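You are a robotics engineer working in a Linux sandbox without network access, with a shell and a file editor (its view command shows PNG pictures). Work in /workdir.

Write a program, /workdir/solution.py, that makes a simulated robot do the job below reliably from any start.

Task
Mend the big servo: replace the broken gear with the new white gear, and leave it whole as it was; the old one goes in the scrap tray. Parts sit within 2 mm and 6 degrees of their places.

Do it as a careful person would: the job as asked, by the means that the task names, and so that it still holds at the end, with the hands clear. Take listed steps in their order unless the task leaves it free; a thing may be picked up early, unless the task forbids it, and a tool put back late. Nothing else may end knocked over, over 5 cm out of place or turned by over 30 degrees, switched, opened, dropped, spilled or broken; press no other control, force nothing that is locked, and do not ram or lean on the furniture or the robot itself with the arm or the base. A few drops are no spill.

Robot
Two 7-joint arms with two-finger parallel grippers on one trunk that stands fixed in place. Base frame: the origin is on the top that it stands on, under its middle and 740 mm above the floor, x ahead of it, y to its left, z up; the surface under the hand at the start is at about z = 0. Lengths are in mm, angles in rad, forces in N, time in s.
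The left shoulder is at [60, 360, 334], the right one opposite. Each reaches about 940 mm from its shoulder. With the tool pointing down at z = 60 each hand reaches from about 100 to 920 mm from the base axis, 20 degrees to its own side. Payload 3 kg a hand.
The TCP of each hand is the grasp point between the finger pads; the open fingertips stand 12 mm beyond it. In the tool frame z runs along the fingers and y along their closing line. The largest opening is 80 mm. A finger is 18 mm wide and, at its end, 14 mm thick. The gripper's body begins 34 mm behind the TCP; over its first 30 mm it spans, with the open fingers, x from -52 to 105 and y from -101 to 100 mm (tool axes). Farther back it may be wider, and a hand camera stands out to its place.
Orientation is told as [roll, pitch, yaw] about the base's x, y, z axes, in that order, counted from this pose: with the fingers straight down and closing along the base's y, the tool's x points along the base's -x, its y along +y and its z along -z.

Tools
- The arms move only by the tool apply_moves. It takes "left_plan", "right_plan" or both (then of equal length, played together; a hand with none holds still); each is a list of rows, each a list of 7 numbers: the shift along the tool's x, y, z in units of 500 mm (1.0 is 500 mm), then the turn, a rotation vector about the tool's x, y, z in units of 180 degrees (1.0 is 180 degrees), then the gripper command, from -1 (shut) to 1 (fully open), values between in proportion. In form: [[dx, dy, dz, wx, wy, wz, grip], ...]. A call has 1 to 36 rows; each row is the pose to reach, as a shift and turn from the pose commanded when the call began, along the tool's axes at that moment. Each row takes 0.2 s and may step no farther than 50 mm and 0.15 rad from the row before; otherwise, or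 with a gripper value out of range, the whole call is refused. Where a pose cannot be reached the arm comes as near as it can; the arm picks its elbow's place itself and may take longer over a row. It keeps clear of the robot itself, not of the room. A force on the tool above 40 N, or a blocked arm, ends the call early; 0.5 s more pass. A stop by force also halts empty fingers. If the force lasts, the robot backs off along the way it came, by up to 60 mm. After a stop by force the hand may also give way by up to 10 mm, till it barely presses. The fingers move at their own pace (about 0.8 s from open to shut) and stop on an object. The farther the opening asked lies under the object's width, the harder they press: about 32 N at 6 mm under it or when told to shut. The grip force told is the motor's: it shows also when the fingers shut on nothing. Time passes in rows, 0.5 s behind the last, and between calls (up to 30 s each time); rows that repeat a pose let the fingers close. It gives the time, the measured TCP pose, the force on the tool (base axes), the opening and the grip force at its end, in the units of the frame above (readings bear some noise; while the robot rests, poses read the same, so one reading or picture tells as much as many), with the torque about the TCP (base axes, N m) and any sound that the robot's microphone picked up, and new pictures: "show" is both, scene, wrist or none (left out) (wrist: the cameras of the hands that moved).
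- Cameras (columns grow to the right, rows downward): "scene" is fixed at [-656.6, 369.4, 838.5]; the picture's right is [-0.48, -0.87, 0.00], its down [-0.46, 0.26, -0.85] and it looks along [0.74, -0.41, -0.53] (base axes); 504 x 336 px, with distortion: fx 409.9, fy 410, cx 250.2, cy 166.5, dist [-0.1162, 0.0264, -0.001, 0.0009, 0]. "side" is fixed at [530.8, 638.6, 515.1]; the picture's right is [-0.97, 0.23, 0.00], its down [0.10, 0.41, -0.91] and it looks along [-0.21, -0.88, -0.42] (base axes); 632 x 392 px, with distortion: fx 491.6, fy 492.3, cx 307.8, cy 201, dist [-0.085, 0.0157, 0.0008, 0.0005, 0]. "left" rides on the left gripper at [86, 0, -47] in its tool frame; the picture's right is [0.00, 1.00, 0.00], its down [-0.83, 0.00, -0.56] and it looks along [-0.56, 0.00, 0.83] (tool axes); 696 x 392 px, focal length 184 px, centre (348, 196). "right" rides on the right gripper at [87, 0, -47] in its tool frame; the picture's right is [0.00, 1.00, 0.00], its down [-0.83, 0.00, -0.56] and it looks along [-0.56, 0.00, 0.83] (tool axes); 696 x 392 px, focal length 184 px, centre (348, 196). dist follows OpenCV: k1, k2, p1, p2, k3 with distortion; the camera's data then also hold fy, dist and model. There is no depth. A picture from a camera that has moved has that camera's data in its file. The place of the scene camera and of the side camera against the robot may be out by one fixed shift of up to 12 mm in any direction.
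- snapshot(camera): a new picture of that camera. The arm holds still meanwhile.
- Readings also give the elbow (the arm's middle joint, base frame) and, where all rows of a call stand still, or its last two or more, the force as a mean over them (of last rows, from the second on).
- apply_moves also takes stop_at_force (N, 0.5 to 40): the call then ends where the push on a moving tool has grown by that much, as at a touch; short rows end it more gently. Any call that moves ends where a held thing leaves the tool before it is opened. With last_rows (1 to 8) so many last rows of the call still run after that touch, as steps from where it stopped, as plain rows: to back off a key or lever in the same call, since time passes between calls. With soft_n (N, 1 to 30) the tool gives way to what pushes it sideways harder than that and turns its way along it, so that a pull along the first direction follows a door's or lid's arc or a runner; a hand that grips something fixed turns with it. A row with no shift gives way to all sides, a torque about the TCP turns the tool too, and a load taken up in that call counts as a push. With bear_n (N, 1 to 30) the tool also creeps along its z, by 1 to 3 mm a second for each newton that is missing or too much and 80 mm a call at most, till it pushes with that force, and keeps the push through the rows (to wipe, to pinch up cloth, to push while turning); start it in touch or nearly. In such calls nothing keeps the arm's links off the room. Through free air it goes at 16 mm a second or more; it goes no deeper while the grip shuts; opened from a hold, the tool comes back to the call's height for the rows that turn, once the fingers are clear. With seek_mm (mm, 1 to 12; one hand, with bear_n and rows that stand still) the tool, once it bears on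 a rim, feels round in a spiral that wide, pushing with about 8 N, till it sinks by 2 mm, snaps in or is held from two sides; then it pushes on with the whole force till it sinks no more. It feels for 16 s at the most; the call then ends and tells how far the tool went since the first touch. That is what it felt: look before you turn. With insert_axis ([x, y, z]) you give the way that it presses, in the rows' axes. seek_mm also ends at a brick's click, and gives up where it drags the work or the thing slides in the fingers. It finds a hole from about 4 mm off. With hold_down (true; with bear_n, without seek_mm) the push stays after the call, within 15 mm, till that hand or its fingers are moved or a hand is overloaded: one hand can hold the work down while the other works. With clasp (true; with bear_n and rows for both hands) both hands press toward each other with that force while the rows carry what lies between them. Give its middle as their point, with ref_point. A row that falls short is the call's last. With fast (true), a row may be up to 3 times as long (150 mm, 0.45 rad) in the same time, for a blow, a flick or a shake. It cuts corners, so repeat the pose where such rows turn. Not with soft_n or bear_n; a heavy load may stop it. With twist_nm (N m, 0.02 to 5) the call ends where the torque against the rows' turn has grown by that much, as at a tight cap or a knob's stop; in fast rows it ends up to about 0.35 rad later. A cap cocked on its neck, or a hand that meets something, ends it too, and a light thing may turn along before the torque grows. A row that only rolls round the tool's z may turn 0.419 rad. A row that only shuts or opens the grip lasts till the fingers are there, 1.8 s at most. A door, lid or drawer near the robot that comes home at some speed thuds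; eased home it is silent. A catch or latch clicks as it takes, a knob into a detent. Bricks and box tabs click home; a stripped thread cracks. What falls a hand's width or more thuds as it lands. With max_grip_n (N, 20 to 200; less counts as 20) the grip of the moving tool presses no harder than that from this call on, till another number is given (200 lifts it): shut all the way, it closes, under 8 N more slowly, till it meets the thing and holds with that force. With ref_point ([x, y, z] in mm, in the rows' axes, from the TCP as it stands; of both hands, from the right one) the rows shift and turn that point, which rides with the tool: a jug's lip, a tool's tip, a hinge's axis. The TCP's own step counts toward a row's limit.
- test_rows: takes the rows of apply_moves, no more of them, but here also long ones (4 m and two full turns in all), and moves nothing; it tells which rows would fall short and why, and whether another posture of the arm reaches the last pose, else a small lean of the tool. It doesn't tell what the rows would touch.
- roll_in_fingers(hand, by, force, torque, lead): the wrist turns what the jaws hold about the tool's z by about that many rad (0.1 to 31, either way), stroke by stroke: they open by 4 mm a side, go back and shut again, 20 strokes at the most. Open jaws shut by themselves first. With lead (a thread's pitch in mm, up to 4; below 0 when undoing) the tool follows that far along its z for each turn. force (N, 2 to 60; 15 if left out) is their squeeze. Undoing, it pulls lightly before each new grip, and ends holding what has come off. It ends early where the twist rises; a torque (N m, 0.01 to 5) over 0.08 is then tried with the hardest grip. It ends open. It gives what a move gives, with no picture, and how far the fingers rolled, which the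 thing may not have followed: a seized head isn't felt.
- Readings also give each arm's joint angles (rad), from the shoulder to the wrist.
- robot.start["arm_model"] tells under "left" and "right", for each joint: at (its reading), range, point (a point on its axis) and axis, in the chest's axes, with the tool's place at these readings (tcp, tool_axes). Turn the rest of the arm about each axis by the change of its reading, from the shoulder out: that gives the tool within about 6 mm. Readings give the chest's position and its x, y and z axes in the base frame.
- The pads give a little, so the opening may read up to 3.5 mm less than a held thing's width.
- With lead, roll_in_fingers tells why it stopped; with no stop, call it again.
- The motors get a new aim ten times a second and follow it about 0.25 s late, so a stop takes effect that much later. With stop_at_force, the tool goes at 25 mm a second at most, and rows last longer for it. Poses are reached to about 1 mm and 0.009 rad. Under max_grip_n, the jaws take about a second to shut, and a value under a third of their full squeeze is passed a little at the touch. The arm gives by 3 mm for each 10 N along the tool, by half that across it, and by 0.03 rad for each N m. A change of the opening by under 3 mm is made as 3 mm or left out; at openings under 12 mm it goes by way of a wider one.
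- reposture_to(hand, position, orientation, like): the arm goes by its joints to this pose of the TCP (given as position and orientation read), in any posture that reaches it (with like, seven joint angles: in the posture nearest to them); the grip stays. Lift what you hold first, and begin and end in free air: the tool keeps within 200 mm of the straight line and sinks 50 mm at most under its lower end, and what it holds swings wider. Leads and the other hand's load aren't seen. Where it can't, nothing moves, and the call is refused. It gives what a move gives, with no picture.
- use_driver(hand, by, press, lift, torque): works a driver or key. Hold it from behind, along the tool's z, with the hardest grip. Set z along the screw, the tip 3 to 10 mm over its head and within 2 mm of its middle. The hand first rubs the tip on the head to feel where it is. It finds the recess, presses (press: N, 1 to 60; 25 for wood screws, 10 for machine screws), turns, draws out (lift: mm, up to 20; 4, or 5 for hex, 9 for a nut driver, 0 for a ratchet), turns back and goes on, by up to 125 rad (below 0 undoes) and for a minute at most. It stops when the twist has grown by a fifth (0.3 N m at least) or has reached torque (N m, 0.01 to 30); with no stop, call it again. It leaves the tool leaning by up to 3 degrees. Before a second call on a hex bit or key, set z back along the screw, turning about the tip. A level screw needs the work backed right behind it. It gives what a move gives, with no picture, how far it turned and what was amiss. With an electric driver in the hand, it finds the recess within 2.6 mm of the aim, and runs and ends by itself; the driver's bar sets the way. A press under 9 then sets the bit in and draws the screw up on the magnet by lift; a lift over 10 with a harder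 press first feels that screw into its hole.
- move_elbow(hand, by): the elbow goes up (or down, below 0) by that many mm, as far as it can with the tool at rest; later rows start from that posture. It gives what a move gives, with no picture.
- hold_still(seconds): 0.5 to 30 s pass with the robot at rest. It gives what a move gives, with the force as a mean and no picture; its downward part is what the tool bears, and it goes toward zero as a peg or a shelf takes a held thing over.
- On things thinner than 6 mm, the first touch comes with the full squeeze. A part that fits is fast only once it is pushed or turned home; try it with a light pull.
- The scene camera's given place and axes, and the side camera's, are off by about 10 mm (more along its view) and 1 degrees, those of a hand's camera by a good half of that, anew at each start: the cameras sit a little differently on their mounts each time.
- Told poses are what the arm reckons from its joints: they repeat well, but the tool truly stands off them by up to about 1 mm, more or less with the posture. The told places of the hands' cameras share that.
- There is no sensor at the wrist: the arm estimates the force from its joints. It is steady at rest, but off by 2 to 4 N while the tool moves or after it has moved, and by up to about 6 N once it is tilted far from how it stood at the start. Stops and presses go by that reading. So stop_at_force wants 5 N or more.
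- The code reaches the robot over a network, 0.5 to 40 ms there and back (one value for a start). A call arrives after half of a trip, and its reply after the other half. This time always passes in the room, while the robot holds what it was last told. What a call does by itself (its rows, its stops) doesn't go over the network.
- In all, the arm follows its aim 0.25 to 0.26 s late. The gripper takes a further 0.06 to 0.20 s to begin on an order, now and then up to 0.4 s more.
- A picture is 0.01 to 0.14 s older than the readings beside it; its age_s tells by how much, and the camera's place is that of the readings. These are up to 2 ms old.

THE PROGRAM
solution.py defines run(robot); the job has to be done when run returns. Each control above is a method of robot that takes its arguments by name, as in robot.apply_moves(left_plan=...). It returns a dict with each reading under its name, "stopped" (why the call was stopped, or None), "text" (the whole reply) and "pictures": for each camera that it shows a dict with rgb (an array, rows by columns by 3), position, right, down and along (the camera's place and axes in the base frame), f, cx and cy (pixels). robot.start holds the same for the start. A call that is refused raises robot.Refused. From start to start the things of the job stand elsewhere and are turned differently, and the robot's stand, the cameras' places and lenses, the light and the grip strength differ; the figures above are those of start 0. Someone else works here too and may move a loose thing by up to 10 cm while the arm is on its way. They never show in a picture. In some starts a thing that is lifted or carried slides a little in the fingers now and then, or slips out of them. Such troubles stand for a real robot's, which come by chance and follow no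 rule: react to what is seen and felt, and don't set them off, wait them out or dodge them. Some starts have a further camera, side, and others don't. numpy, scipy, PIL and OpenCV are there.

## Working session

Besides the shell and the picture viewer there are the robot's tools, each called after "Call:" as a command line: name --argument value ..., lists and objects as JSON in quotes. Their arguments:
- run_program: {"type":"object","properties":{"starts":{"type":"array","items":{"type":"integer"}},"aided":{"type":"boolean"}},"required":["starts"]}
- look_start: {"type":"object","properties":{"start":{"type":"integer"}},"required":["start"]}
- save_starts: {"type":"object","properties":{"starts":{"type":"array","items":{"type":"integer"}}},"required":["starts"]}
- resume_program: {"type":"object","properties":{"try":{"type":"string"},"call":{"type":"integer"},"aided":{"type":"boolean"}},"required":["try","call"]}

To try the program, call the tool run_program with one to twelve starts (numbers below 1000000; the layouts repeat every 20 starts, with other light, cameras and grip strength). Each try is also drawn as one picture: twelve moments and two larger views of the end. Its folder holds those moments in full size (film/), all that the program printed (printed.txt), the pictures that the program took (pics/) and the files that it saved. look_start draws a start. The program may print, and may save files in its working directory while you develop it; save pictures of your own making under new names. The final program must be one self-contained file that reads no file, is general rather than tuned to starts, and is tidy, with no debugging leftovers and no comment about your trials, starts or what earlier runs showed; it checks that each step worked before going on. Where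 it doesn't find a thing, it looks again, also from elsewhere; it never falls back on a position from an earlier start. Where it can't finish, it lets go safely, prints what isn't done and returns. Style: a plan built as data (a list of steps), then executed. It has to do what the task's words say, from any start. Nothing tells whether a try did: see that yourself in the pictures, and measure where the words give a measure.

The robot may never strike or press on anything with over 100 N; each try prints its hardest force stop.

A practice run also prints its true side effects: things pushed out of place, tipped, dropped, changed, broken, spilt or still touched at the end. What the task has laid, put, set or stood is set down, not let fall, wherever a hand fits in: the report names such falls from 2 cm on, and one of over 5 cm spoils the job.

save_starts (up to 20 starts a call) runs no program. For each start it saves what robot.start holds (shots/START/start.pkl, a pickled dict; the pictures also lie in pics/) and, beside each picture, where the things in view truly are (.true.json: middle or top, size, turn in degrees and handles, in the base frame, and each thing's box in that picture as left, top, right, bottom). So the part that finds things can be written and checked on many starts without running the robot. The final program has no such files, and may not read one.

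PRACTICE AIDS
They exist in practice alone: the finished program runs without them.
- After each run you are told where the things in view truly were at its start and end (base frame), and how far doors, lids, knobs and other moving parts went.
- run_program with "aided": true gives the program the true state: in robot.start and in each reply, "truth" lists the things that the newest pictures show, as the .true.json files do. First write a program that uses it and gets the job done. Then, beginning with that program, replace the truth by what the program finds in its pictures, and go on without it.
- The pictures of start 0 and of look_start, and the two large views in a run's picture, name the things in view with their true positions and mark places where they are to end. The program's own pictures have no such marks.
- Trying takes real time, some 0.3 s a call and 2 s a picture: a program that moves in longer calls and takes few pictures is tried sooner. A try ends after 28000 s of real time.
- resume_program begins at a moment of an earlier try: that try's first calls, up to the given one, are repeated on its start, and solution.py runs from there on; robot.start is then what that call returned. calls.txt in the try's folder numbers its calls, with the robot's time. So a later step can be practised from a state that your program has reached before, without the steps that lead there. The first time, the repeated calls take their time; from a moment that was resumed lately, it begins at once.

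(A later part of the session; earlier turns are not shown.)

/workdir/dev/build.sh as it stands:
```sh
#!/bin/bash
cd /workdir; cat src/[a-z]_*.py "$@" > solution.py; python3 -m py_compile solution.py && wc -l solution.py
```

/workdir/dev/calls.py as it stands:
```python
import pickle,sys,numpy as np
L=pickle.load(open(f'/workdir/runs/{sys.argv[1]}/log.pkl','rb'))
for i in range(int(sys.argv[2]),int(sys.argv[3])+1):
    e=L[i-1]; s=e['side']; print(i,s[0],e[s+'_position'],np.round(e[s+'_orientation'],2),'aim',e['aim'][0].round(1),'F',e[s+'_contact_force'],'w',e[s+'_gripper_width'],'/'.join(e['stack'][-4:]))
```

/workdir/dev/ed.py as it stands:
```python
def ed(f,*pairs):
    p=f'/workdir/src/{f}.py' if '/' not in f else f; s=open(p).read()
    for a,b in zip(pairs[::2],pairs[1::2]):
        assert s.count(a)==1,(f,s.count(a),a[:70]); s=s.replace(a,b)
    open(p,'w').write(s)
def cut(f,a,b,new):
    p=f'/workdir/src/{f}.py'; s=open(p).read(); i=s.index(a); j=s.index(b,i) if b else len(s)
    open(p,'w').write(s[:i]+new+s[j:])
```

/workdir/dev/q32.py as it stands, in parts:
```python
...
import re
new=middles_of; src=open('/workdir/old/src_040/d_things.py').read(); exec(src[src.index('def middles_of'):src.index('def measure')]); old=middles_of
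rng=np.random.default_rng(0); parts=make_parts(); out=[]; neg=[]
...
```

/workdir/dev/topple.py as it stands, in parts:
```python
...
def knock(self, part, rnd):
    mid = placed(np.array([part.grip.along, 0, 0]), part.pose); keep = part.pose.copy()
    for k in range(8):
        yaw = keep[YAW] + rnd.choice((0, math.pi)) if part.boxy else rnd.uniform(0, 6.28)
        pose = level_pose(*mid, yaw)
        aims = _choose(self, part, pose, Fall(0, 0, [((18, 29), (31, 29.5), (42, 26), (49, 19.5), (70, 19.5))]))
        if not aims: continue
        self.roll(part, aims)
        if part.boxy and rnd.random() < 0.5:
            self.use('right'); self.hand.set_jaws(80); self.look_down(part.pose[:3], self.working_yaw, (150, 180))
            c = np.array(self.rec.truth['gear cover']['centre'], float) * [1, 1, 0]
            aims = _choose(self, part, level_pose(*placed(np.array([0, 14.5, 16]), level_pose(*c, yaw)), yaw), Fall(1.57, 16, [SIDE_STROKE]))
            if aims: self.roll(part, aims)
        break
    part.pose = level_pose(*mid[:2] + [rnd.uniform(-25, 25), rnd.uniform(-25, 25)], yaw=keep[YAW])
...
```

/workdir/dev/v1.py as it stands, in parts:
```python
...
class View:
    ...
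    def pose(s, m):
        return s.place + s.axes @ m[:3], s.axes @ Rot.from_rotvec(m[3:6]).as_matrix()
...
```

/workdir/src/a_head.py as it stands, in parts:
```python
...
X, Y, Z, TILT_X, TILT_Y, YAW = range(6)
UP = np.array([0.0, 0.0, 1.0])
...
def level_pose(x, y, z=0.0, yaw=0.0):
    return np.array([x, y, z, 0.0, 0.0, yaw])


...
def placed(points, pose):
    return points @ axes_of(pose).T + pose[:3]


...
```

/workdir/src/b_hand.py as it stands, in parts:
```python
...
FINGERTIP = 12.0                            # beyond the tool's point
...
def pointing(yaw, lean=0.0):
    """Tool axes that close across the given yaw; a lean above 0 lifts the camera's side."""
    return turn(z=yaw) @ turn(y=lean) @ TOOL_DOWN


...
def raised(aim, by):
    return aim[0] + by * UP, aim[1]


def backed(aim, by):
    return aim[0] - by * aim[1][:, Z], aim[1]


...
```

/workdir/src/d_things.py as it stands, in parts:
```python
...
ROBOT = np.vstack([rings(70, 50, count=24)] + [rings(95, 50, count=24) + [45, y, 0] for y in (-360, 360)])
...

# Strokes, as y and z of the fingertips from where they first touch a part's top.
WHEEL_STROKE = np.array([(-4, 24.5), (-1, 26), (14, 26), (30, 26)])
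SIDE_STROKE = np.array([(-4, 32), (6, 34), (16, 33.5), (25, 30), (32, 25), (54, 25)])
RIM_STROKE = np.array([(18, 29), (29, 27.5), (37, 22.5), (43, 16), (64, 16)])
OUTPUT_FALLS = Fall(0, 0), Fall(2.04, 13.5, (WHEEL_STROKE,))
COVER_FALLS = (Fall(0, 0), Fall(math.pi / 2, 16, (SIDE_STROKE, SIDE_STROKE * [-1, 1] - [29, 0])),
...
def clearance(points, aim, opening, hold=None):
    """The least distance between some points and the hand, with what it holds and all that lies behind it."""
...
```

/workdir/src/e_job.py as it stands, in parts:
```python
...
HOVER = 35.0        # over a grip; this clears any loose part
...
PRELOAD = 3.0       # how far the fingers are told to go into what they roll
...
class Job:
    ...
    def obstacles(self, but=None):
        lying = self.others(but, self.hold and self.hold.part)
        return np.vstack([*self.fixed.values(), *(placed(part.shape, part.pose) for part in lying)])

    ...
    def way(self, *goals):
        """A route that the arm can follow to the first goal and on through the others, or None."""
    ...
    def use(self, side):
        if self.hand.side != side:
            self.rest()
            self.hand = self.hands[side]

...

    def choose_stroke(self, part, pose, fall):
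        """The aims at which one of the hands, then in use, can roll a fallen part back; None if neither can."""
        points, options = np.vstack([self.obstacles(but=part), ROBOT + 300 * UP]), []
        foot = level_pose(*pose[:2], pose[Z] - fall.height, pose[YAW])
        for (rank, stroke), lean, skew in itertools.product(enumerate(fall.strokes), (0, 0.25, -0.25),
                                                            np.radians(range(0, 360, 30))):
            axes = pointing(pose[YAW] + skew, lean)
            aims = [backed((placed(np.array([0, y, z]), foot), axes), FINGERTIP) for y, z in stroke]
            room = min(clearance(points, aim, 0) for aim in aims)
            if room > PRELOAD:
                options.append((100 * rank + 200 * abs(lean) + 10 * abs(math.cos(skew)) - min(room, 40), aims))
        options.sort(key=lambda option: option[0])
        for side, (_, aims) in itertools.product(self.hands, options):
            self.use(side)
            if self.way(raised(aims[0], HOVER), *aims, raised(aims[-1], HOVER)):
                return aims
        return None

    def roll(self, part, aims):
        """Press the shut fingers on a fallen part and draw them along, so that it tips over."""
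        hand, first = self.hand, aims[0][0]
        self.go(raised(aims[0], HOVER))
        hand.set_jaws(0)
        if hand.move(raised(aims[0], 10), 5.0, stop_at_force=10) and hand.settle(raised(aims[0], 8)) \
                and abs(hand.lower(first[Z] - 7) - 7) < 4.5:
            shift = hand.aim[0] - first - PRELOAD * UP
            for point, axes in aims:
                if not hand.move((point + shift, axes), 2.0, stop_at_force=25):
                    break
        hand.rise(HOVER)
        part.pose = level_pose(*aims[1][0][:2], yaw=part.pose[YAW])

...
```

```bash
cd /workdir && sed -i "\$s/.*/SHORT, QUICK, RING, EPISODES = True, True, (80, 170), {'cover': 3, 'output gear': 0}/" dev/topple.py && tail -3 dev/topple.py && dev/build.sh dev/hooks.py dev/topple.py
```

```text
def run(robot):
    _run2(robot); builtins.print(*KEY, sep='\n')
SHORT, QUICK, RING, EPISODES = True, True, (80, 170), {'cover': 3, 'output gear': 0}
1662 solution.py
```

Call:
run_program --starts '[360,369,377,385,363,378]' --aided true

```text
start 360: the program ran to its end; ended at 915 s after 883 calls; force stops 0; side effects: none; picture: runs/060_start360/film.png
truly, at the start (base frame, mm): white gear middle [265.0, 83.0, 11.0], turned -77.0 degrees; gear cover middle [253.0, -50.0, 63.0], turned -90.0 degrees; servo disc middle [253.0, -67.0, 84.0], turned -90.0 degrees; scrap tray top [108.0, -111.0, 4.0], turned 113.0 degrees; servo leaflet middle [563.0, -43.0, 133.0], turned -73.0 degrees
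truly, at the end (base frame, mm): black gear middle [253.0, -48.0, 53.0], turned -90.0 degrees; white gear middle [265.0, 83.0, 11.0], turned -77.0 degrees; brass gear middle [253.0, -48.0, 63.0], turned -90.0 degrees; output gear middle [420.0, -220.0, 12.0], turned -90.0 degrees; ball bearing middle [420.0, -220.0, 8.0], turned -90.0 degrees; gear cover middle [100.0, 90.0, 15.0], turned -151.0 degrees; servo disc middle [380.0, -140.0, 5.0], turned -90.0 degrees; broken gear middle [253.0, -67.0, 58.0], turned -90.0 degrees; scrap tray top [108.0, -111.0, 4.0], turned 113.0 degrees; number six rib middle [487.0, 383.0, 18.0], turned -180.0 degrees; number three rib middle [454.0, 376.0, 18.0], turned -180.0 degrees
calls 645 cpu 142 setbacks 0 | [641] Stopped: done. Not done: 
[230]   >> roll r 1.6 dir +1 skew -150 lean 0.00 was [90] err [1. 1.] rel [113.  51.]
[260]   >> STANDS [([352.0, 13.0, 15.0], 0)]
[383]   >> roll r 3.1 dir +1 skew -180 lean 0.00 was [180] err [-1. -0.] rel [90. 77.]
[435]   >> roll r 1.6 dir +1 skew -180 lean 0.00 was [90] err [-3.  1.] rel [64. 90.]
[461]   >> STANDS [([307.0, 31.0, 20.0], 24)]
[581]   >> roll r 1.6 dir +1 skew -150 lean 0.00 was [90] err [-5.  0.] rel [-152.  148.]
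[610]   >> STANDS [([100.0, 90.0, 15.0], 0)]

start 369: the program ran to its end; ended at 2009 s after 1816 calls; force stops 0; side effects: none; picture: runs/060_start369/film.png
truly, at the start (base frame, mm): white gear middle [255.0, 143.0, 15.0], turned -65.0 degrees; gear cover middle [203.0, 0.0, 63.0], turned -90.0 degrees; servo disc middle [203.0, -17.0, 84.0], turned -90.0 degrees; scrap tray top [148.0, -212.0, 4.0], turned -78.0 degrees; servo leaflet middle [460.0, -32.0, 133.0], turned -96.0 degrees; number six rib middle [437.0, 433.0, 18.0], turned -180.0 degrees; number three rib middle [404.0, 426.0, 18.0], turned -180.0 degrees
truly, at the end (base frame, mm): white gear middle [255.0, 143.0, 15.0], turned -65.0 degrees; brass gear middle [203.0, 2.0, 63.0], turned -90.0 degrees; gear cover middle [97.0, 166.0, 15.0], turned -60.0 degrees; servo disc middle [281.0, -100.0, 5.0], turned 178.0 degrees; scrap tray top [148.0, -212.0, 4.0], turned -78.0 degrees
calls 1207 cpu 345 setbacks 0 | [1199] Stopped: the cover is not to be found. Not done: take the cover off; take the output gear off; take the
[268]   >> roll r 3.1 dir -1 skew 30 lean 0.00 was [180] err [-1. -1.] rel [-105.  195.]
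[346]   >> roll r 1.6 dir +1 skew -120 lean 0.00 was [90] err [3. 0.] rel [-77. 202.]
[375]   >> STANDS [([140.0, 190.0, 17.0], 11)]
[520]   >> roll r 3.1 dir +1 skew -149 lean 0.00 was [180] err [ 0. -1.] rel [-100.  193.]
[598]   >> roll r 1.6 dir +1 skew -149 lean 0.00 was [90] err [ 4. -2.] rel [-74. 202.]
[628]   >> STANDS [([134.0, 195.0, 18.0], 12)]
[734]   >> roll r 1.6 dir -1 skew 60 lean 0.00 was [90] err [ 2. -1.] rel [-96. 197.]
[816]   >> roll r 3.1 dir +1 skew 30 lean 0.00 was [180] err [ 0. -0.] rel [-70. 194.]
[911]   >> roll r 1.6 dir +1 skew -119 lean 0.00 was [90] err [3. 2.] rel [-91. 197.]
[991]   >> roll r 3.1 dir +1 skew 30 lean 0.00 was [180] err [ 0. -0.] rel [-66. 189.]
[1079]   >> roll r 1.6 dir +1 skew 30 lean 0.00 was [90] err [1. 0.] rel [-90. 190.]
[1164]   >> roll r 1.6 dir -1 skew 30 lean 0.00 was [90] err [-0.  0.] rel [-123.  191.]

start 377: the program ran to its end; ended at 1316 s after 1249 calls; force stops 0; side effects: none; picture: runs/060_start377/film.png
truly, at the start (base frame, mm): white gear middle [280.0, 169.0, 11.0], turned -78.0 degrees; gear cover middle [203.0, 0.0, 63.0], turned -90.0 degrees; servo disc middle [203.0, -17.0, 84.0], turned -90.0 degrees; scrap tray top [192.0, -244.0, 4.0], turned -52.0 degrees; servo leaflet middle [471.0, -92.0, 133.0], turned -99.0 degrees
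truly, at the end (base frame, mm): white gear middle [280.0, 169.0, 11.0], turned -78.0 degrees; brass gear middle [203.0, 2.0, 63.0], turned -90.0 degrees; output gear middle [380.0, 260.0, 12.0], turned -90.0 degrees; ball bearing middle [380.0, 261.0, 8.0], turned -89.0 degrees; gear cover middle [317.0, 45.0, 15.0], turned -27.0 degrees; servo disc middle [300.0, -100.0, 5.0], turned 179.0 degrees; broken gear middle [203.0, -17.0, 58.0], turned -90.0 degrees; scrap tray top [192.0, -244.0, 4.0], turned -52.0 degrees
calls 888 cpu 270 setbacks 0 | [879] Stopped: done. Not done: 
[212]   >> roll r 1.6 dir +1 skew 149 lean 0.00 was [90] err [-1.  7.] rel [103.  56.]
[271]   >> roll r 1.6 dir -1 skew -30 lean 0.25 was [90] err [0. 0.] rel [135.   1.]
[331]   >> roll r 3.1 dir -1 skew -30 lean 0.25 was [180] err [-0. -1.] rel [130.  11.]
[390]   >> roll r 1.6 dir +1 skew 90 lean 0.00 was [90] err [1. 1.] rel [119.  35.]
[454]   >> roll r 1.6 dir +1 skew 59 lean 0.00 was [90] err [-1. -0.] rel [87. 83.]
[483]   >> STANDS [([276.0, 89.0, 18.0], 12)]
[582]   >> roll r 1.6 dir +1 skew 30 lean 0.00 was [90] err [ 1. -0.] rel [121.  21.]
[646]   >> roll r 1.6 dir +1 skew 30 lean -0.25 was [90] err [1. 0.] rel [142.  47.]
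[675]   >> STANDS [([357.0, 51.0, 15.0], 0)]
[819]   >> roll r 1.6 dir +1 skew 30 lean 0.00 was [90] err [1. 2.] rel [102.  45.]
[848]   >> STANDS [([317.0, 45.0, 15.0], 0)]

start 385: the program ran to its end; ended at 983 s after 966 calls; force stops 0; side effects: none; picture: runs/060_start385/film.png
truly, at the start (base frame, mm): white gear middle [228.0, 162.0, 11.0], turned -97.0 degrees; gear cover middle [253.0, 0.0, 63.0], turned -90.0 degrees; servo disc middle [253.0, -17.0, 84.0], turned -90.0 degrees; scrap tray top [173.0, -208.0, 4.0], turned -80.0 degrees; servo leaflet middle [531.0, -56.0, 133.0], turned -104.0 degrees
truly, at the end (base frame, mm): white gear middle [228.0, 162.0, 11.0], turned -97.0 degrees; brass gear middle [253.0, 2.0, 63.0], turned -90.0 degrees; output gear middle [380.0, 59.0, 12.0], turned 149.0 degrees; ball bearing middle [380.0, 60.0, 8.0], turned 149.0 degrees; gear cover middle [138.0, 110.0, 15.0], turned 49.0 degrees; servo disc middle [320.0, -120.0, 5.0], turned -62.0 degrees; broken gear middle [253.0, -17.0, 58.0], turned -90.0 degrees; scrap tray top [173.0, -208.0, 4.0], turned -80.0 degrees; number six rib middle [487.0, 433.0, 18.0], turned -180.0 degrees
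calls 670 cpu 143 setbacks 0 | [663] Stopped: done. Not done: 
[246]   >> roll r 3.1 dir +1 skew 90 lean 0.25 was [180] err [-0. -0.] rel [-148.  -73.]
[307]   >> roll l 1.6 dir +1 skew -29 lean 0.25 was [90] err [2. 1.] rel [-122.  -64.]
[333]   >> STANDS [([144.0, -78.0, 15.0], 0)]
[463]   >> roll r 1.6 dir +1 skew 0 lean 0.25 was [90] err [1. 0.] rel [104.  30.]
[492]   >> STANDS [([359.0, -9.0, 15.0], 0)]
[604]   >> roll r 1.6 dir +1 skew -90 lean 0.00 was [90] err [2. 1.] rel [-129.  142.]
[634]   >> STANDS [([138.0, 110.0, 15.0], 0)]

start 363: the program ran to its end; ended at 1540 s after 1429 calls; force stops 0; side effects: none; picture: runs/060_start363/film.png
truly, at the start (base frame, mm): white gear middle [257.0, 193.0, 11.0], turned -97.0 degrees; gear cover middle [253.0, 50.0, 63.0], turned -90.0 degrees; servo disc middle [253.0, 33.0, 84.0], turned -90.0 degrees; scrap tray top [229.0, -176.0, 4.0], turned -102.0 degrees; servo leaflet middle [535.0, 104.0, 133.0], turned -81.0 degrees; number three rib middle [454.0, 476.0, 18.0], turned -180.0 degrees; number six rib middle [487.0, 483.0, 18.0], turned -180.0 degrees; number eight rib middle [421.0, 487.0, 18.0], turned -180.0 degrees; number one rib middle [388.0, 472.0, 18.0], turned -180.0 degrees; number five rib middle [355.0, 481.0, 18.0], turned -180.0 degrees; number nine rib middle [322.0, 490.0, 18.0], turned -180.0 degrees
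truly, at the end (base frame, mm): black gear middle [253.0, 52.0, 53.0], turned -90.0 degrees; white gear middle [257.0, 193.0, 11.0], turned -97.0 degrees; brass gear middle [253.0, 52.0, 63.0], turned -90.0 degrees; output gear middle [440.0, -260.0, 12.0], turned -90.0 degrees; ball bearing middle [440.0, -260.0, 8.0], turned -91.0 degrees; gear cover middle [122.0, 93.0, 15.0], turned -58.0 degrees; servo disc middle [340.0, -80.0, 5.0], turned -90.0 degrees; broken gear middle [253.0, 33.0, 58.0], turned -90.0 degrees; scrap tray top [229.0, -176.0, 4.0], turned -102.0 degrees
calls 1017 cpu 301 setbacks 0 | [1014] Stopped: done. Not done: 
[202]   >> roll r 1.6 dir +1 skew -30 lean 0.00 was [90] err [-1. -1.] rel [-149.   82.]
[236]   >> STANDS [([150.0, 85.0, 15.0], 0)]
[410]   >> roll r 1.6 dir +1 skew 29 lean 0.00 was [90] err [-0. -0.] rel [-104.  135.]
[472]   >> roll r 1.6 dir +1 skew 60 lean 0.00 was [90] err [-0. -2.] rel [-114.  105.]
[503]   >> STANDS [([128.0, 105.0, 15.0], 0)]
[645]   >> roll r 3.1 dir +1 skew 59 lean 0.25 was [0] err [-1.  2.] rel [-171.   34.]
[707]   >> roll r 1.6 dir -1 skew -90 lean 0.25 was [90] err [-2. -0.] rel [-178.   34.]
[766]   >> roll r 1.6 dir +1 skew 90 lean 0.25 was [90] err [1. 2.] rel [-180.   34.]
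[828]   >> roll r 1.6 dir +1 skew -29 lean -0.25 was [90] err [2. 2.] rel [-184.   32.]
[898]   >> roll r 3.1 dir -1 skew -120 lean 0.25 was [180] err [-0.  1.] rel [-172.   34.]
[954]   >> roll r 1.6 dir +1 skew -60 lean 0.00 was [90] err [ 2. -0.] rel [-146.   45.]
[982]   >> STANDS [([122.0, 93.0, 15.0], 0)]

start 378: the program ran to its end; ended at 811 s after 916 calls; force stops 0; side effects: none; picture: runs/060_start378/film.png
truly, at the start (base frame, mm): white gear middle [204.0, 195.0, 11.0], turned -99.0 degrees; gear cover middle [203.0, 50.0, 63.0], turned -90.0 degrees; servo disc middle [203.0, 33.0, 84.0], turned -90.0 degrees; scrap tray top [108.0, -119.0, 4.0], turned -59.0 degrees; servo leaflet middle [488.0, -1.0, 133.0], turned -103.0 degrees; number six rib middle [437.0, 483.0, 18.0], turned -180.0 degrees; number three rib middle [404.0, 476.0, 18.0], turned -180.0 degrees; number eight rib middle [371.0, 487.0, 18.0], turned -180.0 degrees; number one rib middle [338.0, 472.0, 18.0], turned -180.0 degrees; number five rib middle [305.0, 481.0, 18.0], turned -180.0 degrees; number nine rib middle [272.0, 490.0, 18.0], turned -180.0 degrees; number two rib middle [239.0, 474.0, 18.0], turned -180.0 degrees; number seven rib middle [206.0, 485.0, 18.0], turned -180.0 degrees
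truly, at the end (base frame, mm): black gear middle [203.0, 52.0, 53.0], turned -90.0 degrees; white gear middle [204.0, 195.0, 11.0], turned -99.0 degrees; brass gear middle [203.0, 52.0, 63.0], turned -90.0 degrees; output gear middle [203.0, 33.0, 74.0], turned -90.0 degrees; ball bearing middle [203.0, 33.0, 70.0], turned -90.0 degrees; gear cover middle [91.0, 124.0, 16.0], turned -118.0 degrees; servo disc middle [260.0, -80.0, 5.0], turned -90.0 degrees; scrap tray top [108.0, -119.0, 4.0], turned -59.0 degrees
calls 541 cpu 202 setbacks 0 | [534] Stopped: the cover is not to be found. Not done: take the cover off; take the output gear off; take the 
[201]   >> roll r 1.6 dir -1 skew -30 lean 0.25 was [90] err [0. 1.] rel [-107.   84.]
[262]   >> roll r 3.1 dir +1 skew -150 lean 0.00 was [180] err [-0.  0.] rel [-106.   73.]
[318]   >> roll r 1.6 dir -1 skew -30 lean 0.25 was [90] err [1. 0.] rel [-120.   97.]
[380]   >> roll r 3.1 dir +1 skew -180 lean 0.00 was [180] err [0. 0.] rel [-119.   91.]
[449]   >> roll r 1.6 dir -1 skew -59 lean 0.25 was [90] err [0. 2.] rel [-138.  112.]
[508]   >> roll r 3.1 dir +1 skew 90 lean 0.25 was [180] err [ 1. -0.] rel [-135.  102.]
```

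```bash
cd /workdir; python3 - <<'E'
exec(open('dev/ed.py').read())
cut('e_job', "    def choose_stroke(self", "    def roll(self", '''    def choose_stroke(self, part, pose, fall):
        """The aims at which one of the hands, then in use, can roll a fallen part back; None if neither can."""
        points = np.vstack([self.obstacles(but=part), ROBOT + 300 * UP])
        foot = level_pose(*pose[:2], pose[Z] - fall.height, pose[YAW])
        for stroke in fall.strokes:
            options = []
            for lean, skew in itertools.product((0, 0.25, -0.25), np.radians(range(0, 360, 30))):
                axes = pointing(pose[YAW] + skew, lean)
                aims = [backed((placed(np.array([0, y, z]), foot), axes), FINGERTIP) for y, z in stroke]
                room = min(clearance(points, aim, 0) for aim in aims)
                if room > PRELOAD:
                    options.append((200 * abs(lean) + 10 * abs(math.cos(skew)) - min(room, 40), aims))
            for side, (_, aims) in itertools.product(self.hands, sorted(options, key=lambda option: option[0])):
                self.use(side)
                if self.way(raised(aims[0], HOVER), *aims, raised(aims[-1], HOVER)):
                    return aims
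        return None

''')
ed('d_things', "RIM_STROKE = np.array([(18, 29), (29, 27.5), (37, 22.5), (43, 16), (64, 16)])",
"RIM_STROKE = np.array([(18, 29), (29, 27.5), (37, 22.5), (43, 16), (64, 16), (99, 25)])     # with room for the next")
E
sed -i "\$s/.*/SHORT, QUICK, RING, EPISODES = False, False, (80, 170), {'cover': 1, 'output gear': 1}/" dev/topple.py; dev/build.sh dev/hooks.py dev/topple.py; awk 'length>120' src/*.py
```

```text
1662 solution.py
```

Call:
run_program --starts '[512,513,514,515,516,517,518,519]' --aided true

```text
start 512: the program ran to its end; ended at 1492 s after 1518 calls; force stops 0; side effects: none; picture: runs/061_start512/film.png
truly, at the start (base frame, mm): white gear middle [304.0, 239.0, 15.0], turned -84.0 degrees; gear cover middle [253.0, 50.0, 63.0], turned -90.0 degrees; servo disc middle [253.0, 33.0, 84.0], turned -90.0 degrees; scrap tray top [337.0, -43.0, 4.0], turned -151.0 degrees; servo leaflet middle [537.0, 100.0, 133.0], turned -95.0 degrees; number three rib middle [454.0, 476.0, 18.0], turned 180.0 degrees; number six rib middle [487.0, 483.0, 18.0], turned -180.0 degrees; number one rib middle [388.0, 471.0, 18.0], turned 180.0 degrees; scrap tray middle [337.0, -43.0, 10.0], turned -151.0 degrees; number eight rib middle [421.0, 487.0, 18.0], turned -180.0 degrees; number five rib middle [355.0, 480.0, 18.0], turned -180.0 degrees
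truly, at the end (base frame, mm): white gear middle [253.0, 33.0, 58.0], turned -78.0 degrees; gear cover middle [253.0, 50.0, 63.0], turned -90.0 degrees; servo disc middle [253.0, 33.0, 84.0], turned -90.0 degrees; broken gear middle [334.0, -37.0, 9.0], turned -46.0 degrees; scrap tray top [337.0, -43.0, 4.0], turned -151.0 degrees
calls 1059 cpu 141 setbacks 1 | [1059] The servo is mended.
[324]   >> roll r 1.6 dir +1 skew 89 lean -0.25 was [90] err [3. 2.] rel [-134.   96.]
[389]   >> roll r 1.6 dir -1 skew 120 lean 0.00 was [90] err [1. 0.] rel [-191.   79.]
[457]   >> roll r 3.1 dir -1 skew -120 lean 0.25 was [180] err [ 1. -1.] rel [-176.   89.]
[514]   >> roll r 1.6 dir +1 skew 0 lean 0.00 was [90] err [5. 2.] rel [-149.   93.]
[549]   >> STANDS [([125.0, 124.0, 15.0], 0)]

start 513: the program ran to its end; ended at 1485 s after 1465 calls; force stops 0; side effects: none; picture: runs/061_start513/film.png
truly, at the start (base frame, mm): white gear middle [233.0, 222.0, 15.0], turned -77.0 degrees; gear cover middle [253.0, 50.0, 63.0], turned -90.0 degrees; servo disc middle [253.0, 33.0, 84.0], turned -90.0 degrees; scrap tray top [188.0, -119.0, 4.0], turned -80.0 degrees; servo leaflet middle [534.0, 105.0, 133.0], turned -105.0 degrees; number three rib middle [454.0, 476.0, 18.0], turned -180.0 degrees; number six rib middle [487.0, 483.0, 18.0], turned -180.0 degrees; number one rib middle [388.0, 472.0, 18.0], turned -180.0 degrees; number eight rib middle [421.0, 487.0, 18.0], turned -180.0 degrees; number five rib middle [355.0, 481.0, 18.0], turned -180.0 degrees; number nine rib middle [322.0, 490.0, 18.0], turned -180.0 degrees; number two rib middle [289.0, 474.0, 18.0], turned -180.0 degrees; number seven rib middle [256.0, 485.0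, 18.0], turned -180.0 degrees
truly, at the end (base frame, mm): white gear middle [253.0, 33.0, 58.0], turned -80.0 degrees; gear cover middle [253.0, 50.0, 63.0], turned -90.0 degrees; servo disc middle [253.0, 33.0, 84.0], turned -90.0 degrees; broken gear middle [190.0, -119.0, 9.0], turned 11.0 degrees; scrap tray top [188.0, -119.0, 4.0], turned -80.0 degrees
calls 1031 cpu 129 setbacks 0 | [1031] The servo is mended.
[376]   >> roll r 3.1 dir -1 skew 0 lean 0.00 was [180] err [1. 0.] rel [-117.   40.]
[442]   >> roll r 1.6 dir +1 skew -180 lean 0.00 was [90] err [-2.  2.] rel [-139.   60.]
[476]   >> STANDS [([94.0, 114.0, 15.0], 0)]
[634]   >> roll r 2.0 dir +1 skew 180 lean 0.00 was [117, 124] err [ 2. -0.] rel [-71.  55.]
[661]   >> STANDS [([178.0, 73.0, 12.0], 0), ([178.0, 73.0, 8.0], 0)]

start 514: the program ran to its end; ended at 1303 s after 1290 calls; force stops 0; side effects: none; picture: runs/061_start514/film.png
truly, at the start (base frame, mm): white gear middle [267.0, 232.0, 11.0], turned -102.0 degrees; gear cover middle [253.0, 50.0, 63.0], turned -90.0 degrees; servo disc middle [253.0, 33.0, 84.0], turned -90.0 degrees; scrap tray top [256.0, -114.0, 4.0], turned -64.0 degrees; servo leaflet middle [509.0, 36.0, 133.0], turned -96.0 degrees; number six rib middle [487.0, 483.0, 18.0], turned -180.0 degrees; number three rib middle [454.0, 476.0, 18.0], turned 180.0 degrees
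truly, at the end (base frame, mm): black gear middle [253.0, 52.0, 53.0], turned -90.0 degrees; white gear middle [267.0, 232.0, 11.0], turned -102.0 degrees; brass gear middle [253.0, 52.0, 63.0], turned -90.0 degrees; output gear middle [253.0, 33.0, 74.0], turned -90.0 degrees; ball bearing middle [253.0, 33.0, 70.0], turned -90.0 degrees; gear cover middle [153.0, -141.0, 16.0], turned -173.0 degrees; servo disc middle [139.0, 140.0, 5.0], turned -61.0 degrees; scrap tray top [256.0, -114.0, 4.0], turned -64.0 degrees
calls 825 cpu 217 setbacks 0 | [822] Stopped: the cover is not to be found. Not done: take the cover off; take the output gear off; take the 
[333]   >> roll l 3.1 dir +1 skew -30 lean 0.00 was [180] err [ 0. -1.] rel [-117.  -76.]
[394]   >> roll l 1.6 dir +1 skew -59 lean 0.00 was [90] err [ 0. -0.] rel [-113. -102.]
[454]   >> roll l 1.6 dir +1 skew 29 lean 0.00 was [90] err [ 1. -0.] rel [-102. -158.]
[515]   >> roll l 1.6 dir +1 skew 29 lean 0.00 was [90] err [ 1. -0.] rel [ -93. -215.]
[579]   >> roll l 1.6 dir -1 skew 29 lean 0.00 was [90] err [ 1. -1.] rel [ -86. -251.]
[645]   >> roll l 3.1 dir +1 skew 119 lean 0.00 was [180] err [ 1. -0.] rel [ -97. -199.]

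start 515: the program ran to its end; ended at 1220 s after 1367 calls; force stops 0; side effects: none; picture: runs/061_start515/film.png
truly, at the start (base frame, mm): white gear middle [243.0, 225.0, 15.0], turned -57.0 degrees; gear cover middle [253.0, 50.0, 63.0], turned -90.0 degrees; servo disc middle [253.0, 33.0, 84.0], turned -90.0 degrees; scrap tray top [241.0, -187.0, 4.0], turned -91.0 degrees; servo leaflet middle [517.0, -39.0, 133.0], turned -101.0 degrees; number six rib middle [487.0, 483.0, 18.0], turned -180.0 degrees; number three rib middle [454.0, 476.0, 18.0], turned 180.0 degrees; number eight rib middle [421.0, 487.0, 18.0], turned -180.0 degrees; number one rib middle [388.0, 471.0, 18.0], turned 180.0 degrees; scrap tray middle [241.0, -187.0, 10.0], turned -91.0 degrees; number five rib middle [355.0, 480.0, 18.0], turned -180.0 degrees
truly, at the end (base frame, mm): black gear middle [253.0, 52.0, 53.0], turned -90.0 degrees; white gear middle [253.0, 33.0, 58.0], turned -59.0 degrees; brass gear middle [253.0, 52.0, 63.0], turned -90.0 degrees; output gear middle [253.0, 33.0, 74.0], turned 89.0 degrees; ball bearing middle [253.0, 33.0, 70.0], turned 98.0 degrees; gear cover middle [186.0, 120.0, 15.0], turned -49.0 degrees; servo disc middle [300.0, -79.0, 5.0], turned -90.0 degrees; broken gear middle [242.0, -188.0, 9.0], turned 179.0 degrees; scrap tray top [241.0, -187.0, 4.0], turned -91.0 degrees
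calls 891 cpu 126 setbacks 6 | [886]   let go (196.6 106.9 2.0 | 0 0 131.6)
[312]   >> roll r 3.1 dir +1 skew 149 lean 0.25 was [180] err [ 0. -1.] rel [-96.  60.]
[368]   >> roll r 1.6 dir +1 skew 120 lean 0.00 was [90] err [4. 3.] rel [-75.  82.]
[396]   >> STANDS [([186.0, 122.0, 19.0], 21)]
[540]   >> roll r 2.0 dir +1 skew 0 lean 0.00 was [117, 122] err [ 2. -1.] rel [68. 58.]
[567]   >> STANDS [([320.0, 71.0, 12.0], 0), ([320.0, 72.0, 8.0], 0)]

start 516: the program ran to its end; ended at 1468 s after 1459 calls; force stops 0; side effects: none; picture: runs/061_start516/film.png
truly, at the start (base frame, mm): white gear middle [273.0, 236.0, 16.0], turned -88.0 degrees; gear cover middle [253.0, 50.0, 63.0], turned -90.0 degrees; servo disc middle [253.0, 33.0, 84.0], turned -90.0 degrees; scrap tray top [275.0, -108.0, 4.0], turned 162.0 degrees; number three rib middle [454.0, 476.0, 18.0], turned 180.0 degrees; number six rib middle [487.0, 483.0, 18.0], turned -180.0 degrees; number eight rib middle [421.0, 487.0, 18.0], turned -180.0 degrees; number one rib middle [388.0, 471.0, 18.0], turned 180.0 degrees; number five rib middle [355.0, 480.0, 18.0], turned -180.0 degrees; servo leaflet middle [477.0, 5.0, 133.0], turned -98.0 degrees; number four rib middle [223.0, 478.0, 18.0], turned -180.0 degrees; scrap tray middle [275.0, -108.0, 10.0], turned 162.0 degrees
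truly, at the end (base frame, mm): white gear middle [253.0, 33.0, 58.0], turned -89.0 degrees; gear cover middle [253.0, 50.0, 63.0], turned -90.0 degrees; servo disc middle [253.0, 33.0, 84.0], turned -90.0 degrees; broken gear middle [274.0, -109.0, 9.0], turned -159.0 degrees; scrap tray top [275.0, -108.0, 4.0], turned 162.0 degrees
calls 1081 cpu 145 setbacks 0 | [1081] The servo is mended.
[284]   >> roll r 1.6 dir +1 skew -149 lean 0.25 was [90] err [1. 5.] rel [-111.   24.]
[340]   >> roll r 1.6 dir +1 skew 30 lean 0.25 was [90] err [ 3. -2.] rel [-131.  -35.]
[400]   >> roll r 3.1 dir +1 skew 0 lean 0.25 was [180] err [2. 0.] rel [-129.  -27.]
[456]   >> roll r 1.6 dir +1 skew 0 lean 0.25 was [90] err [2. 1.] rel [-117.   -3.]
[484]   >> STANDS [([136.0, 34.0, 15.0], 0)]
[704]   >> no grip
[708]   >> STANDS [([147.0, -43.0, 12.0], 0), ([147.0, -43.0, 8.0], 0)]

start 517: the program ran to its end; ended at 1792 s after 1741 calls; force stops 0; side effects: none; picture: runs/061_start517/film.png
truly, at the start (base frame, mm): white gear middle [280.0, 169.0, 11.0], turned -78.0 degrees; gear cover middle [203.0, 0.0, 63.0], turned -90.0 degrees; servo disc middle [203.0, -17.0, 84.0], turned -90.0 degrees; scrap tray top [192.0, -244.0, 4.0], turned -52.0 degrees; servo leaflet middle [471.0, -92.0, 133.0], turned -99.0 degrees
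truly, at the end (base frame, mm): white gear middle [203.0, -17.0, 58.0], turned -17.0 degrees; gear cover middle [203.0, 0.0, 63.0], turned -90.0 degrees; servo disc middle [203.0, -17.0, 84.0], turned -90.0 degrees; broken gear middle [198.0, -239.0, 9.0], turned -141.0 degrees; scrap tray top [192.0, -244.0, 4.0], turned -52.0 degrees
calls 1256 cpu 240 setbacks 1 | [1256] The servo is mended.
[316]   >> roll r 1.6 dir -1 skew 0 lean 0.00 was [90] err [1. 1.] rel [90. 57.]
[379]   >> roll r 3.1 dir -1 skew 0 lean 0.00 was [180] err [-1. -0.] rel [73. 71.]
[438]   >> roll r 3.1 dir -1 skew 0 lean 0.00 was [180] err [0. 0.] rel [77. 71.]
[495]   >> roll r 1.6 dir +1 skew -180 lean 0.00 was [112] err [0. 1.] rel [60. 80.]
[548]   >> roll r 1.6 dir +1 skew -180 lean 0.00 was [111] err [-0.  2.] rel [60. 80.]
[602]   >> roll r 1.6 dir +1 skew -180 lean 0.00 was [110] err [-0.  2.] rel [61. 82.]
[633]   >> STANDS [([245.0, 78.0, 20.0], 25)]
[811]   >> roll r 2.0 dir +1 skew 59 lean -0.25 was [117, 123] err [0. 1.] rel [189. 197.]
[841]   >> STANDS [([412.0, 179.0, 12.0], 0), ([411.0, 179.0, 8.0], 0)]

start 518: the program ran to its end; ended at 1067 s after 1135 calls; force stops 0; side effects: none; picture: runs/061_start518/film.png
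truly, at the start (base frame, mm): white gear middle [204.0, 194.0, 11.0], turned -99.0 degrees; gear cover middle [203.0, 50.0, 63.0], turned -90.0 degrees; servo disc middle [203.0, 33.0, 84.0], turned -90.0 degrees; scrap tray top [108.0, -119.0, 4.0], turned -59.0 degrees; servo leaflet middle [488.0, -1.0, 133.0], turned -103.0 degrees; number six rib middle [437.0, 483.0, 18.0], turned -180.0 degrees; number three rib middle [404.0, 476.0, 18.0], turned 180.0 degrees; number eight rib middle [371.0, 487.0, 18.0], turned -180.0 degrees; number one rib middle [338.0, 471.0, 18.0], turned 180.0 degrees; number five rib middle [305.0, 480.0, 18.0], turned -180.0 degrees
truly, at the end (base frame, mm): white gear middle [203.0, 33.0, 58.0], turned -40.0 degrees; gear cover middle [203.0, 50.0, 63.0], turned -90.0 degrees; servo disc middle [203.0, 33.0, 84.0], turned -90.0 degrees; broken gear middle [109.0, -118.0, 9.0], turned 166.0 degrees; scrap tray top [108.0, -119.0, 4.0], turned -59.0 degrees
calls 801 cpu 87 setbacks 0 | [801] The servo is mended.
[256]   >> roll r 1.6 dir +1 skew 180 lean 0.25 was [90] err [1. 1.] rel [-103.   61.]
[284]   >> STANDS [([108.0, 72.0, 15.0], 0)]
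[418]   >> roll r 2.0 dir +1 skew 29 lean 0.00 was [117, 121] err [ 3. -0.] rel [89. 31.]
[443]   >> STANDS [([278.0, 51.0, 12.0], 0), ([278.0, 51.0, 8.0], 0)]

start 519: the program ran to its end; ended at 1702 s after 1672 calls; force stops 0; side effects: none; picture: runs/061_start519/film.png
truly, at the start (base frame, mm): white gear middle [259.0, 216.0, 11.0], turned -116.0 degrees; gear cover middle [253.0, 50.0, 63.0], turned -90.0 degrees; servo disc middle [253.0, 33.0, 84.0], turned -90.0 degrees; scrap tray top [293.0, -140.0, 4.0], turned -88.0 degrees; servo leaflet middle [526.0, -80.0, 133.0], turned -76.0 degrees; number six rib middle [487.0, 483.0, 18.0], turned -180.0 degrees; number three rib middle [454.0, 476.0, 18.0], turned -180.0 degrees; number eight rib middle [421.0, 487.0, 18.0], turned -180.0 degrees; number one rib middle [388.0, 472.0, 18.0], turned -180.0 degrees; scrap tray middle [293.0, -140.0, 10.0], turned -88.0 degrees; number five rib middle [355.0, 481.0, 18.0], turned -180.0 degrees; number nine rib middle [322.0, 490.0, 18.0], turned -180.0 degrees
truly, at the end (base frame, mm): gear cover middle [253.0, 50.0, 63.0], turned -90.0 degrees; servo disc middle [253.0, 33.0, 84.0], turned -90.0 degrees; broken gear middle [292.0, -140.0, 9.0], turned 1.0 degrees; scrap tray top [293.0, -140.0, 4.0], turned -88.0 degrees
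calls 1170 cpu 152 setbacks 4 | [1170] The servo is mended.
[238]   >> STANDS [([144.0, -25.0, 15.0], 180)]
[472]   >> roll r 2.0 dir +1 skew -29 lean 0.00 was [118, 125] err [-0. -1.] rel [ -0. 111.]
[497]   >> STANDS [([284.0, 151.0, 12.0], 0), ([284.0, 150.0, 8.0], 0)]
[927]   >> roll l 3.1 dir +1 skew 119 lean -0.25 was [180] err [-0. -1.] rel [ 105. -302.]
[990]   >> roll l 1.6 dir +1 skew 90 lean -0.25 was [90] err [3. 2.] rel [ 131. -301.]
```

```bash
cd /workdir; grep -E 'put_on cover' -A45 runs/061_start515/out.txt | grep -v test | cut -c1-230; echo ======; grep -vE ' test ' runs/061_start519/out.txt | awk -F'[][]' '($2>205 && $2<240) || ($2>800 && $2<930)' | cut -c1-230
```

```text
[804] put_on cover
[808]   inspect cover True (194.7 105.9 5.4 | 0 0 132.0) true (198 110 0 | 21 -46)
[820]    MOVED gear cover [186.0, 122.0, 19.0] -> [184.0, 120.0, 19.0] tilt 14 tcp [170.2, 133.5, 29.6] put_on/fetch/take/set_jaws/play
[820] setback: the fingers missed the cover
[821]    MOVED gear cover [184.0, 120.0, 19.0] -> [185.0, 120.0, 15.0] tilt 2 tcp [170.2, 133.5, 29.6] recover/set_jaws/play
[827]   inspect cover True (195.9 107.5 2.1 | 0 0 131.6) true (196 107 0 | 2 -49)
[851]   took cover right w 31.6 [ 5.  -0.  31.9]
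[852]    >> right hand out of reach, approached as far as the arm can: row 1 (row 1: the arm would meet the other arm; short by 22.0 mm and 0.0 rad)
[852] setback: the right hand was stopped on its way
[853]    >> right hand out of reach, approached as far as the arm can: row 1 (row 1: the arm would meet the other arm; short by 7.0 mm and 0.0 rad)
======
[210]   inspect cover False guess (118.1 -30.8 0.0 | 0 0 -175.0) true (161 -25 0 | 180 -1)
[238]   inspect cover True (117.8 -15.6 -0.3 | 0 0 -15.3) true (161 -25 0 | 180 -1)
[238]   >> STANDS [([144.0, -25.0, 15.0], 180)]
[238] take_off output gear
[802]   inspect cover False guess (359.1 -286.6 0.0 | 0 0 90.4) true (358 -252 0 | 180 89)
[810]   inspect cover False guess (366.4 -254.5 0.0 | 0 0 90.4) true (358 -252 0 | 180 89)
[816]   inspect cover False guess (344.7 -307.4 0.0 | 0 0 90.4) true (358 -252 0 | 180 89)
[830]   inspect cover False guess (366.1 -243.8 0.0 | 0 0 90.4) true (358 -252 0 | 180 89)
[842]   inspect cover False guess (341.8 -248.5 8.0 | 0 0 90.4) true (358 -252 0 | 180 89)
[864]   inspect cover False guess (377.1 -325.6 8.0 | 0 0 -77.7) true (358 -252 0 | 180 89)
[875]   inspect cover False guess (412.5 -327.5 8.0 | 0 0 -77.7) true (358 -252 0 | 180 89)
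[883]   >> Search cover 140 False
[893]   fits 70 [('0.48', 3.1, [359.0, -272.0, 17.0]), ('0.41', 3.1, [358.0, -258.0, 17.0]), ('0.17', 1.6, [319.0, -261.0, 16.0])] [([358.0, -269.0, 15.0], 180)]
[906]   fits 0 [('0.81', 3.1, [358.0, -270.0, 17.0])] [([358.0, -269.0, 15.0], 180)]
[916]   fits 0 [('0.78', 3.1, [358.0, -269.0, 17.0])] [([358.0, -269.0, 15.0], 180)]
[925]   fits 0 [('0.67', 3.1, [357.0, -269.0, 17.0])] [([358.0, -269.0, 15.0], 180)]
[927]   >> roll l 3.1 dir +1 skew 119 lean -0.25 was [180] err [-0. -1.] rel [ 105. -302.]
```

```bash
cd /workdir && grep -E 'put_on cover' -A200 runs/061_start515/out.txt | awk -F'[][]' '$2>=827' | cut -c1-210 | uniq -f1 | tail -42; python3 dev/calls.py 061_start515 848 866 | cut -c1-200
```

```text
[861]       test 18 (row 1: the arm would meet the other arm
[861]       test 7 (row 1: the arm would meet the other arm
[861]       test 18 (row 1: the arm would meet the other arm
[861]       test 10 (row 1: the arm would meet the other arm
[861]       test 23 (row 1: the arm would meet the other arm
[861]       test 10 (row 1: the arm would meet the other arm
[861]       test 24 (row 1: the arm would meet the other arm
[861]       test 8 (row 1: the arm would meet the other arm
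[861]       test 20 (row 1: the arm would meet the other arm
[861]       test 7 (row 1: the arm would meet the other arm
[861]       test 20 (row 1: the arm would meet the other arm
[861]       test 11 (row 1: the arm would meet the other arm
[861]       test 23 (row 1: the arm would meet the other arm
[861]       test 18 (row 1: the arm would meet the other arm
[861]       test 31 (row 1: the arm would meet the other arm
[861]       test 26 (row 1: the arm would meet the other arm
[861]       test 24 (row 1: the arm would meet the other arm
[862]    >> right hand out of reach, approached as far as the arm can: row 1 (row 1: the arm would meet the other arm; short by 21.0 mm and 0.0 rad)
[862] setback: the right hand was stopped on its way
[862] Stopped: too many setbacks. Not done: put the cover back; put the disc back; see that the broken gear is still in the tray; clear the hands
[863]    >> right hand out of reach, approached as far as the arm can: row 1 (row 1: the arm would meet the other arm; short by 8.0 mm and 0.0 rad)
[863]       test 6 (row 1: the arm would meet the other arm
[863]       test 18 (row 1: the arm would meet the other arm
[863]       test 7 (row 1: the arm would meet the other arm
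[863]       test 18 (row 1: the arm would meet the other arm
[863]       test 10 (row 1: the arm would meet the other arm
[863]       test 23 (row 1: the arm would meet the other arm
[863]       test 10 (row 1: the arm would meet the other arm
[863]       test 24 (row 1: the arm would meet the other arm
[863]       test 8 (row 1: the arm would meet the other arm
[863]       test 20 (row 1: the arm would meet the other arm
[863]       test 7 (row 1: the arm would meet the other arm
[863]       test 20 (row 1: the arm would meet the other arm
[863]       test 11 (row 1: the arm would meet the other arm
[863]       test 23 (row 1: the arm would meet the other arm
[863]       test 18 (row 1: the arm would meet the other arm
[863]       test 31 (row 1: the arm would meet the other arm
[863]       test 26 (row 1: the arm would meet the other arm
[863]       test 24 (row 1: the arm would meet the other arm
[864]    >> right hand out of reach, approached as far as the arm can: row 1 (row 1: the arm would meet the other arm; short by 21.0 mm and 0.0 rad)
[884]   lower left 2.0 [184.7 120.8  28.5] [-3.7  2.3  3.4]
[886]   let go (196.6 106.9 2.0 | 0 0 131.6)
848 r [184.1, 121.6, 28.7] [0.   0.45 2.3 ] aim [183.9 121.5  29. ] F [-2.6, 3.3, 1.6] w 42.9 lower/rise/move/play
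849 r [184.1, 121.6, 28.6] [0.   0.45 2.3 ] aim [183.9 121.5  28.2] F [-2.6, 3.4, 1.6] w 31.6 fetch/take/set_jaws/play
850 r [183.9, 121.2, 31.8] [0.   0.45 2.3 ] aim [183.9 121.5  28.2] F [-2.6, 2.8, -0.5] w 31.6 take/rise/move/play
851 r [183.9, 121.9, 62.8] [0.   0.45 2.3 ] aim [183.9 121.5  32.2] F [-2.4, 1.4, -1.9] w 31.6 take/rise/move/play
852 r [184.3, 121.1, 63.1] [0.   0.45 2.3 ] aim [183.9 121.5  63.2] F [-2.3, 2.0, -1.7] w 31.6 set_down/go/travel/play
853 r [184.4, 120.9, 64.3] [0.   0.45 2.3 ] aim [184.3 121.1  63.1] F [-2.1, 1.8, -2.3] w 31.6 recover/rise/move/play
854 r [184.4, 120.5, 64.3] [0.   0.45 2.3 ] aim [184.4 120.9  64.3] F [-3.5, 1.6, -0.9] w 31.6 recover/raise_elbow
855 r [184.4, 120.4, 64.3] [0.   0.45 2.3 ] aim [184.4 120.9  64.3] F [-3.4, 1.6, -1.0] w 31.6 set_down/go/travel/play
856 r [184.4, 120.4, 64.3] [0.   0.45 2.3 ] aim [184.4 120.4  64.3] F [-3.3, 1.6, -1.0] w 31.6 recover/rise/move/play
857 r [184.4, 120.8, 65.0] [0.   0.45 2.3 ] aim [184.4 120.4  64.3] F [-2.8, 1.3, -1.0] w 31.6 recover/raise_elbow
858 r [184.4, 120.6, 64.7] [0.   0.45 2.3 ] aim [184.4 120.4  64.3] F [-3.0, 1.3, -1.0] w 31.6 set_down/go/travel/play
859 r [184.4, 120.6, 64.7] [0.   0.45 2.3 ] aim [184.4 120.6  64.7] F [-3.1, 1.4, -1.0] w 31.6 recover/rise/move/play
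860 r [184.4, 120.6, 64.7] [0.   0.45 2.3 ] aim [184.4 120.6  64.7] F [-3.0, 1.4, -1.1] w 31.6 set_down/go/travel/play
861 r [184.4, 120.6, 64.7] [0.   0.45 2.3 ] aim [184.4 120.6  64.7] F [-2.9, 1.4, -1.1] w 31.6 recover/rise/move/play
862 r [184.4, 120.6, 64.7] [0.   0.45 2.3 ] aim [184.4 120.6  64.7] F [-2.9, 1.5, -1.1] w 31.6 set_down/go/travel/play
863 r [184.4, 120.6, 64.7] [0.   0.45 2.3 ] aim [184.4 120.6  64.7] F [-2.9, 1.4, -1.0] w 31.6 recover/rise/move/play
864 r [184.4, 120.6, 64.7] [0.   0.45 2.3 ] aim [184.4 120.6  64.7] F [-3.0, 1.5, -0.9] w 31.6 set_down/go/travel/play
865 r [184.5, 120.5, 61.9] [0.   0.45 2.3 ] aim [184.4 120.6  64.7] F [-2.6, 1.4, -0.4] w 31.6 lower/rise/move/play
866 r [184.7, 120.6, 60.7] [0.   0.45 2.3 ] aim [184.4 120.6  62.6] F [-3.1, 1.4, -0.2] w 31.6 lower/rise/move/play
```

```bash
cd /workdir && python3 - <<'E'
exec(open('dev/ed.py').read())
ed('e_job', """                axes = pointing(pose[YAW] + skew, lean)
                aims = [backed((placed(np.array([0, y, z]), foot), axes), FINGERTIP) for y, z in stroke]
""", """                axes, half = pointing(pose[YAW] + skew, lean), 9 * abs(math.sin(skew)) + 14 * abs(math.cos(skew))
                ahead = math.copysign(half, stroke[-1, 0] - stroke[0, 0])
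                aims = [backed((placed(np.array([0, y + ahead, z]), foot), axes), FINGERTIP) for y, z in stroke]
""")
ed('d_things', """# Strokes, as y and z of the fingertips from where they first touch a part's top.
WHEEL_STROKE = np.array([(-4, 24.5), (-1, 26), (14, 26), (30, 26)])
SIDE_STROKE = np.array([(-4, 32), (6, 34), (16, 33.5), (25, 30), (32, 25), (54, 25)])
RIM_STROKE = np.array([(18, 29), (29, 27.5), (37, 22.5), (43, 16), (64, 16), (99, 25)])     # with room for the next
""", """# Strokes, as y and z of the fingertips' hind edge from where they first touch a part's top.
WHEEL_STROKE = np.array([(-16, 24.5), (-13, 26), (16, 26)])
SIDE_STROKE = np.array([(-10, 32), (0, 33.5), (10, 32.5), (18, 29), (24, 24), (44, 24)])
RIM_STROKE = np.array([(9, 29), (20, 27.5), (28, 22.5), (34, 16), (55, 16), (89, 24)])  # with room for the next one
""")
ed('dev/topple.py', "[((18, 29), (31, 29.5), (42, 26), (49, 19.5), (70, 19.5))]", "[np.array(((9, 29), (22, 29.5), (33, 26), (40, 19.5), (61, 19.5)))]")
E
sed -i "\$s/.*/SHORT, QUICK, RING, EPISODES = True, True, (90, 200), {'cover': 3, 'output gear': 1}/" dev/topple.py; dev/build.sh dev/hooks.py dev/topple.py; awk 'length>120' src/*.py
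```

```text
1663 solution.py
```

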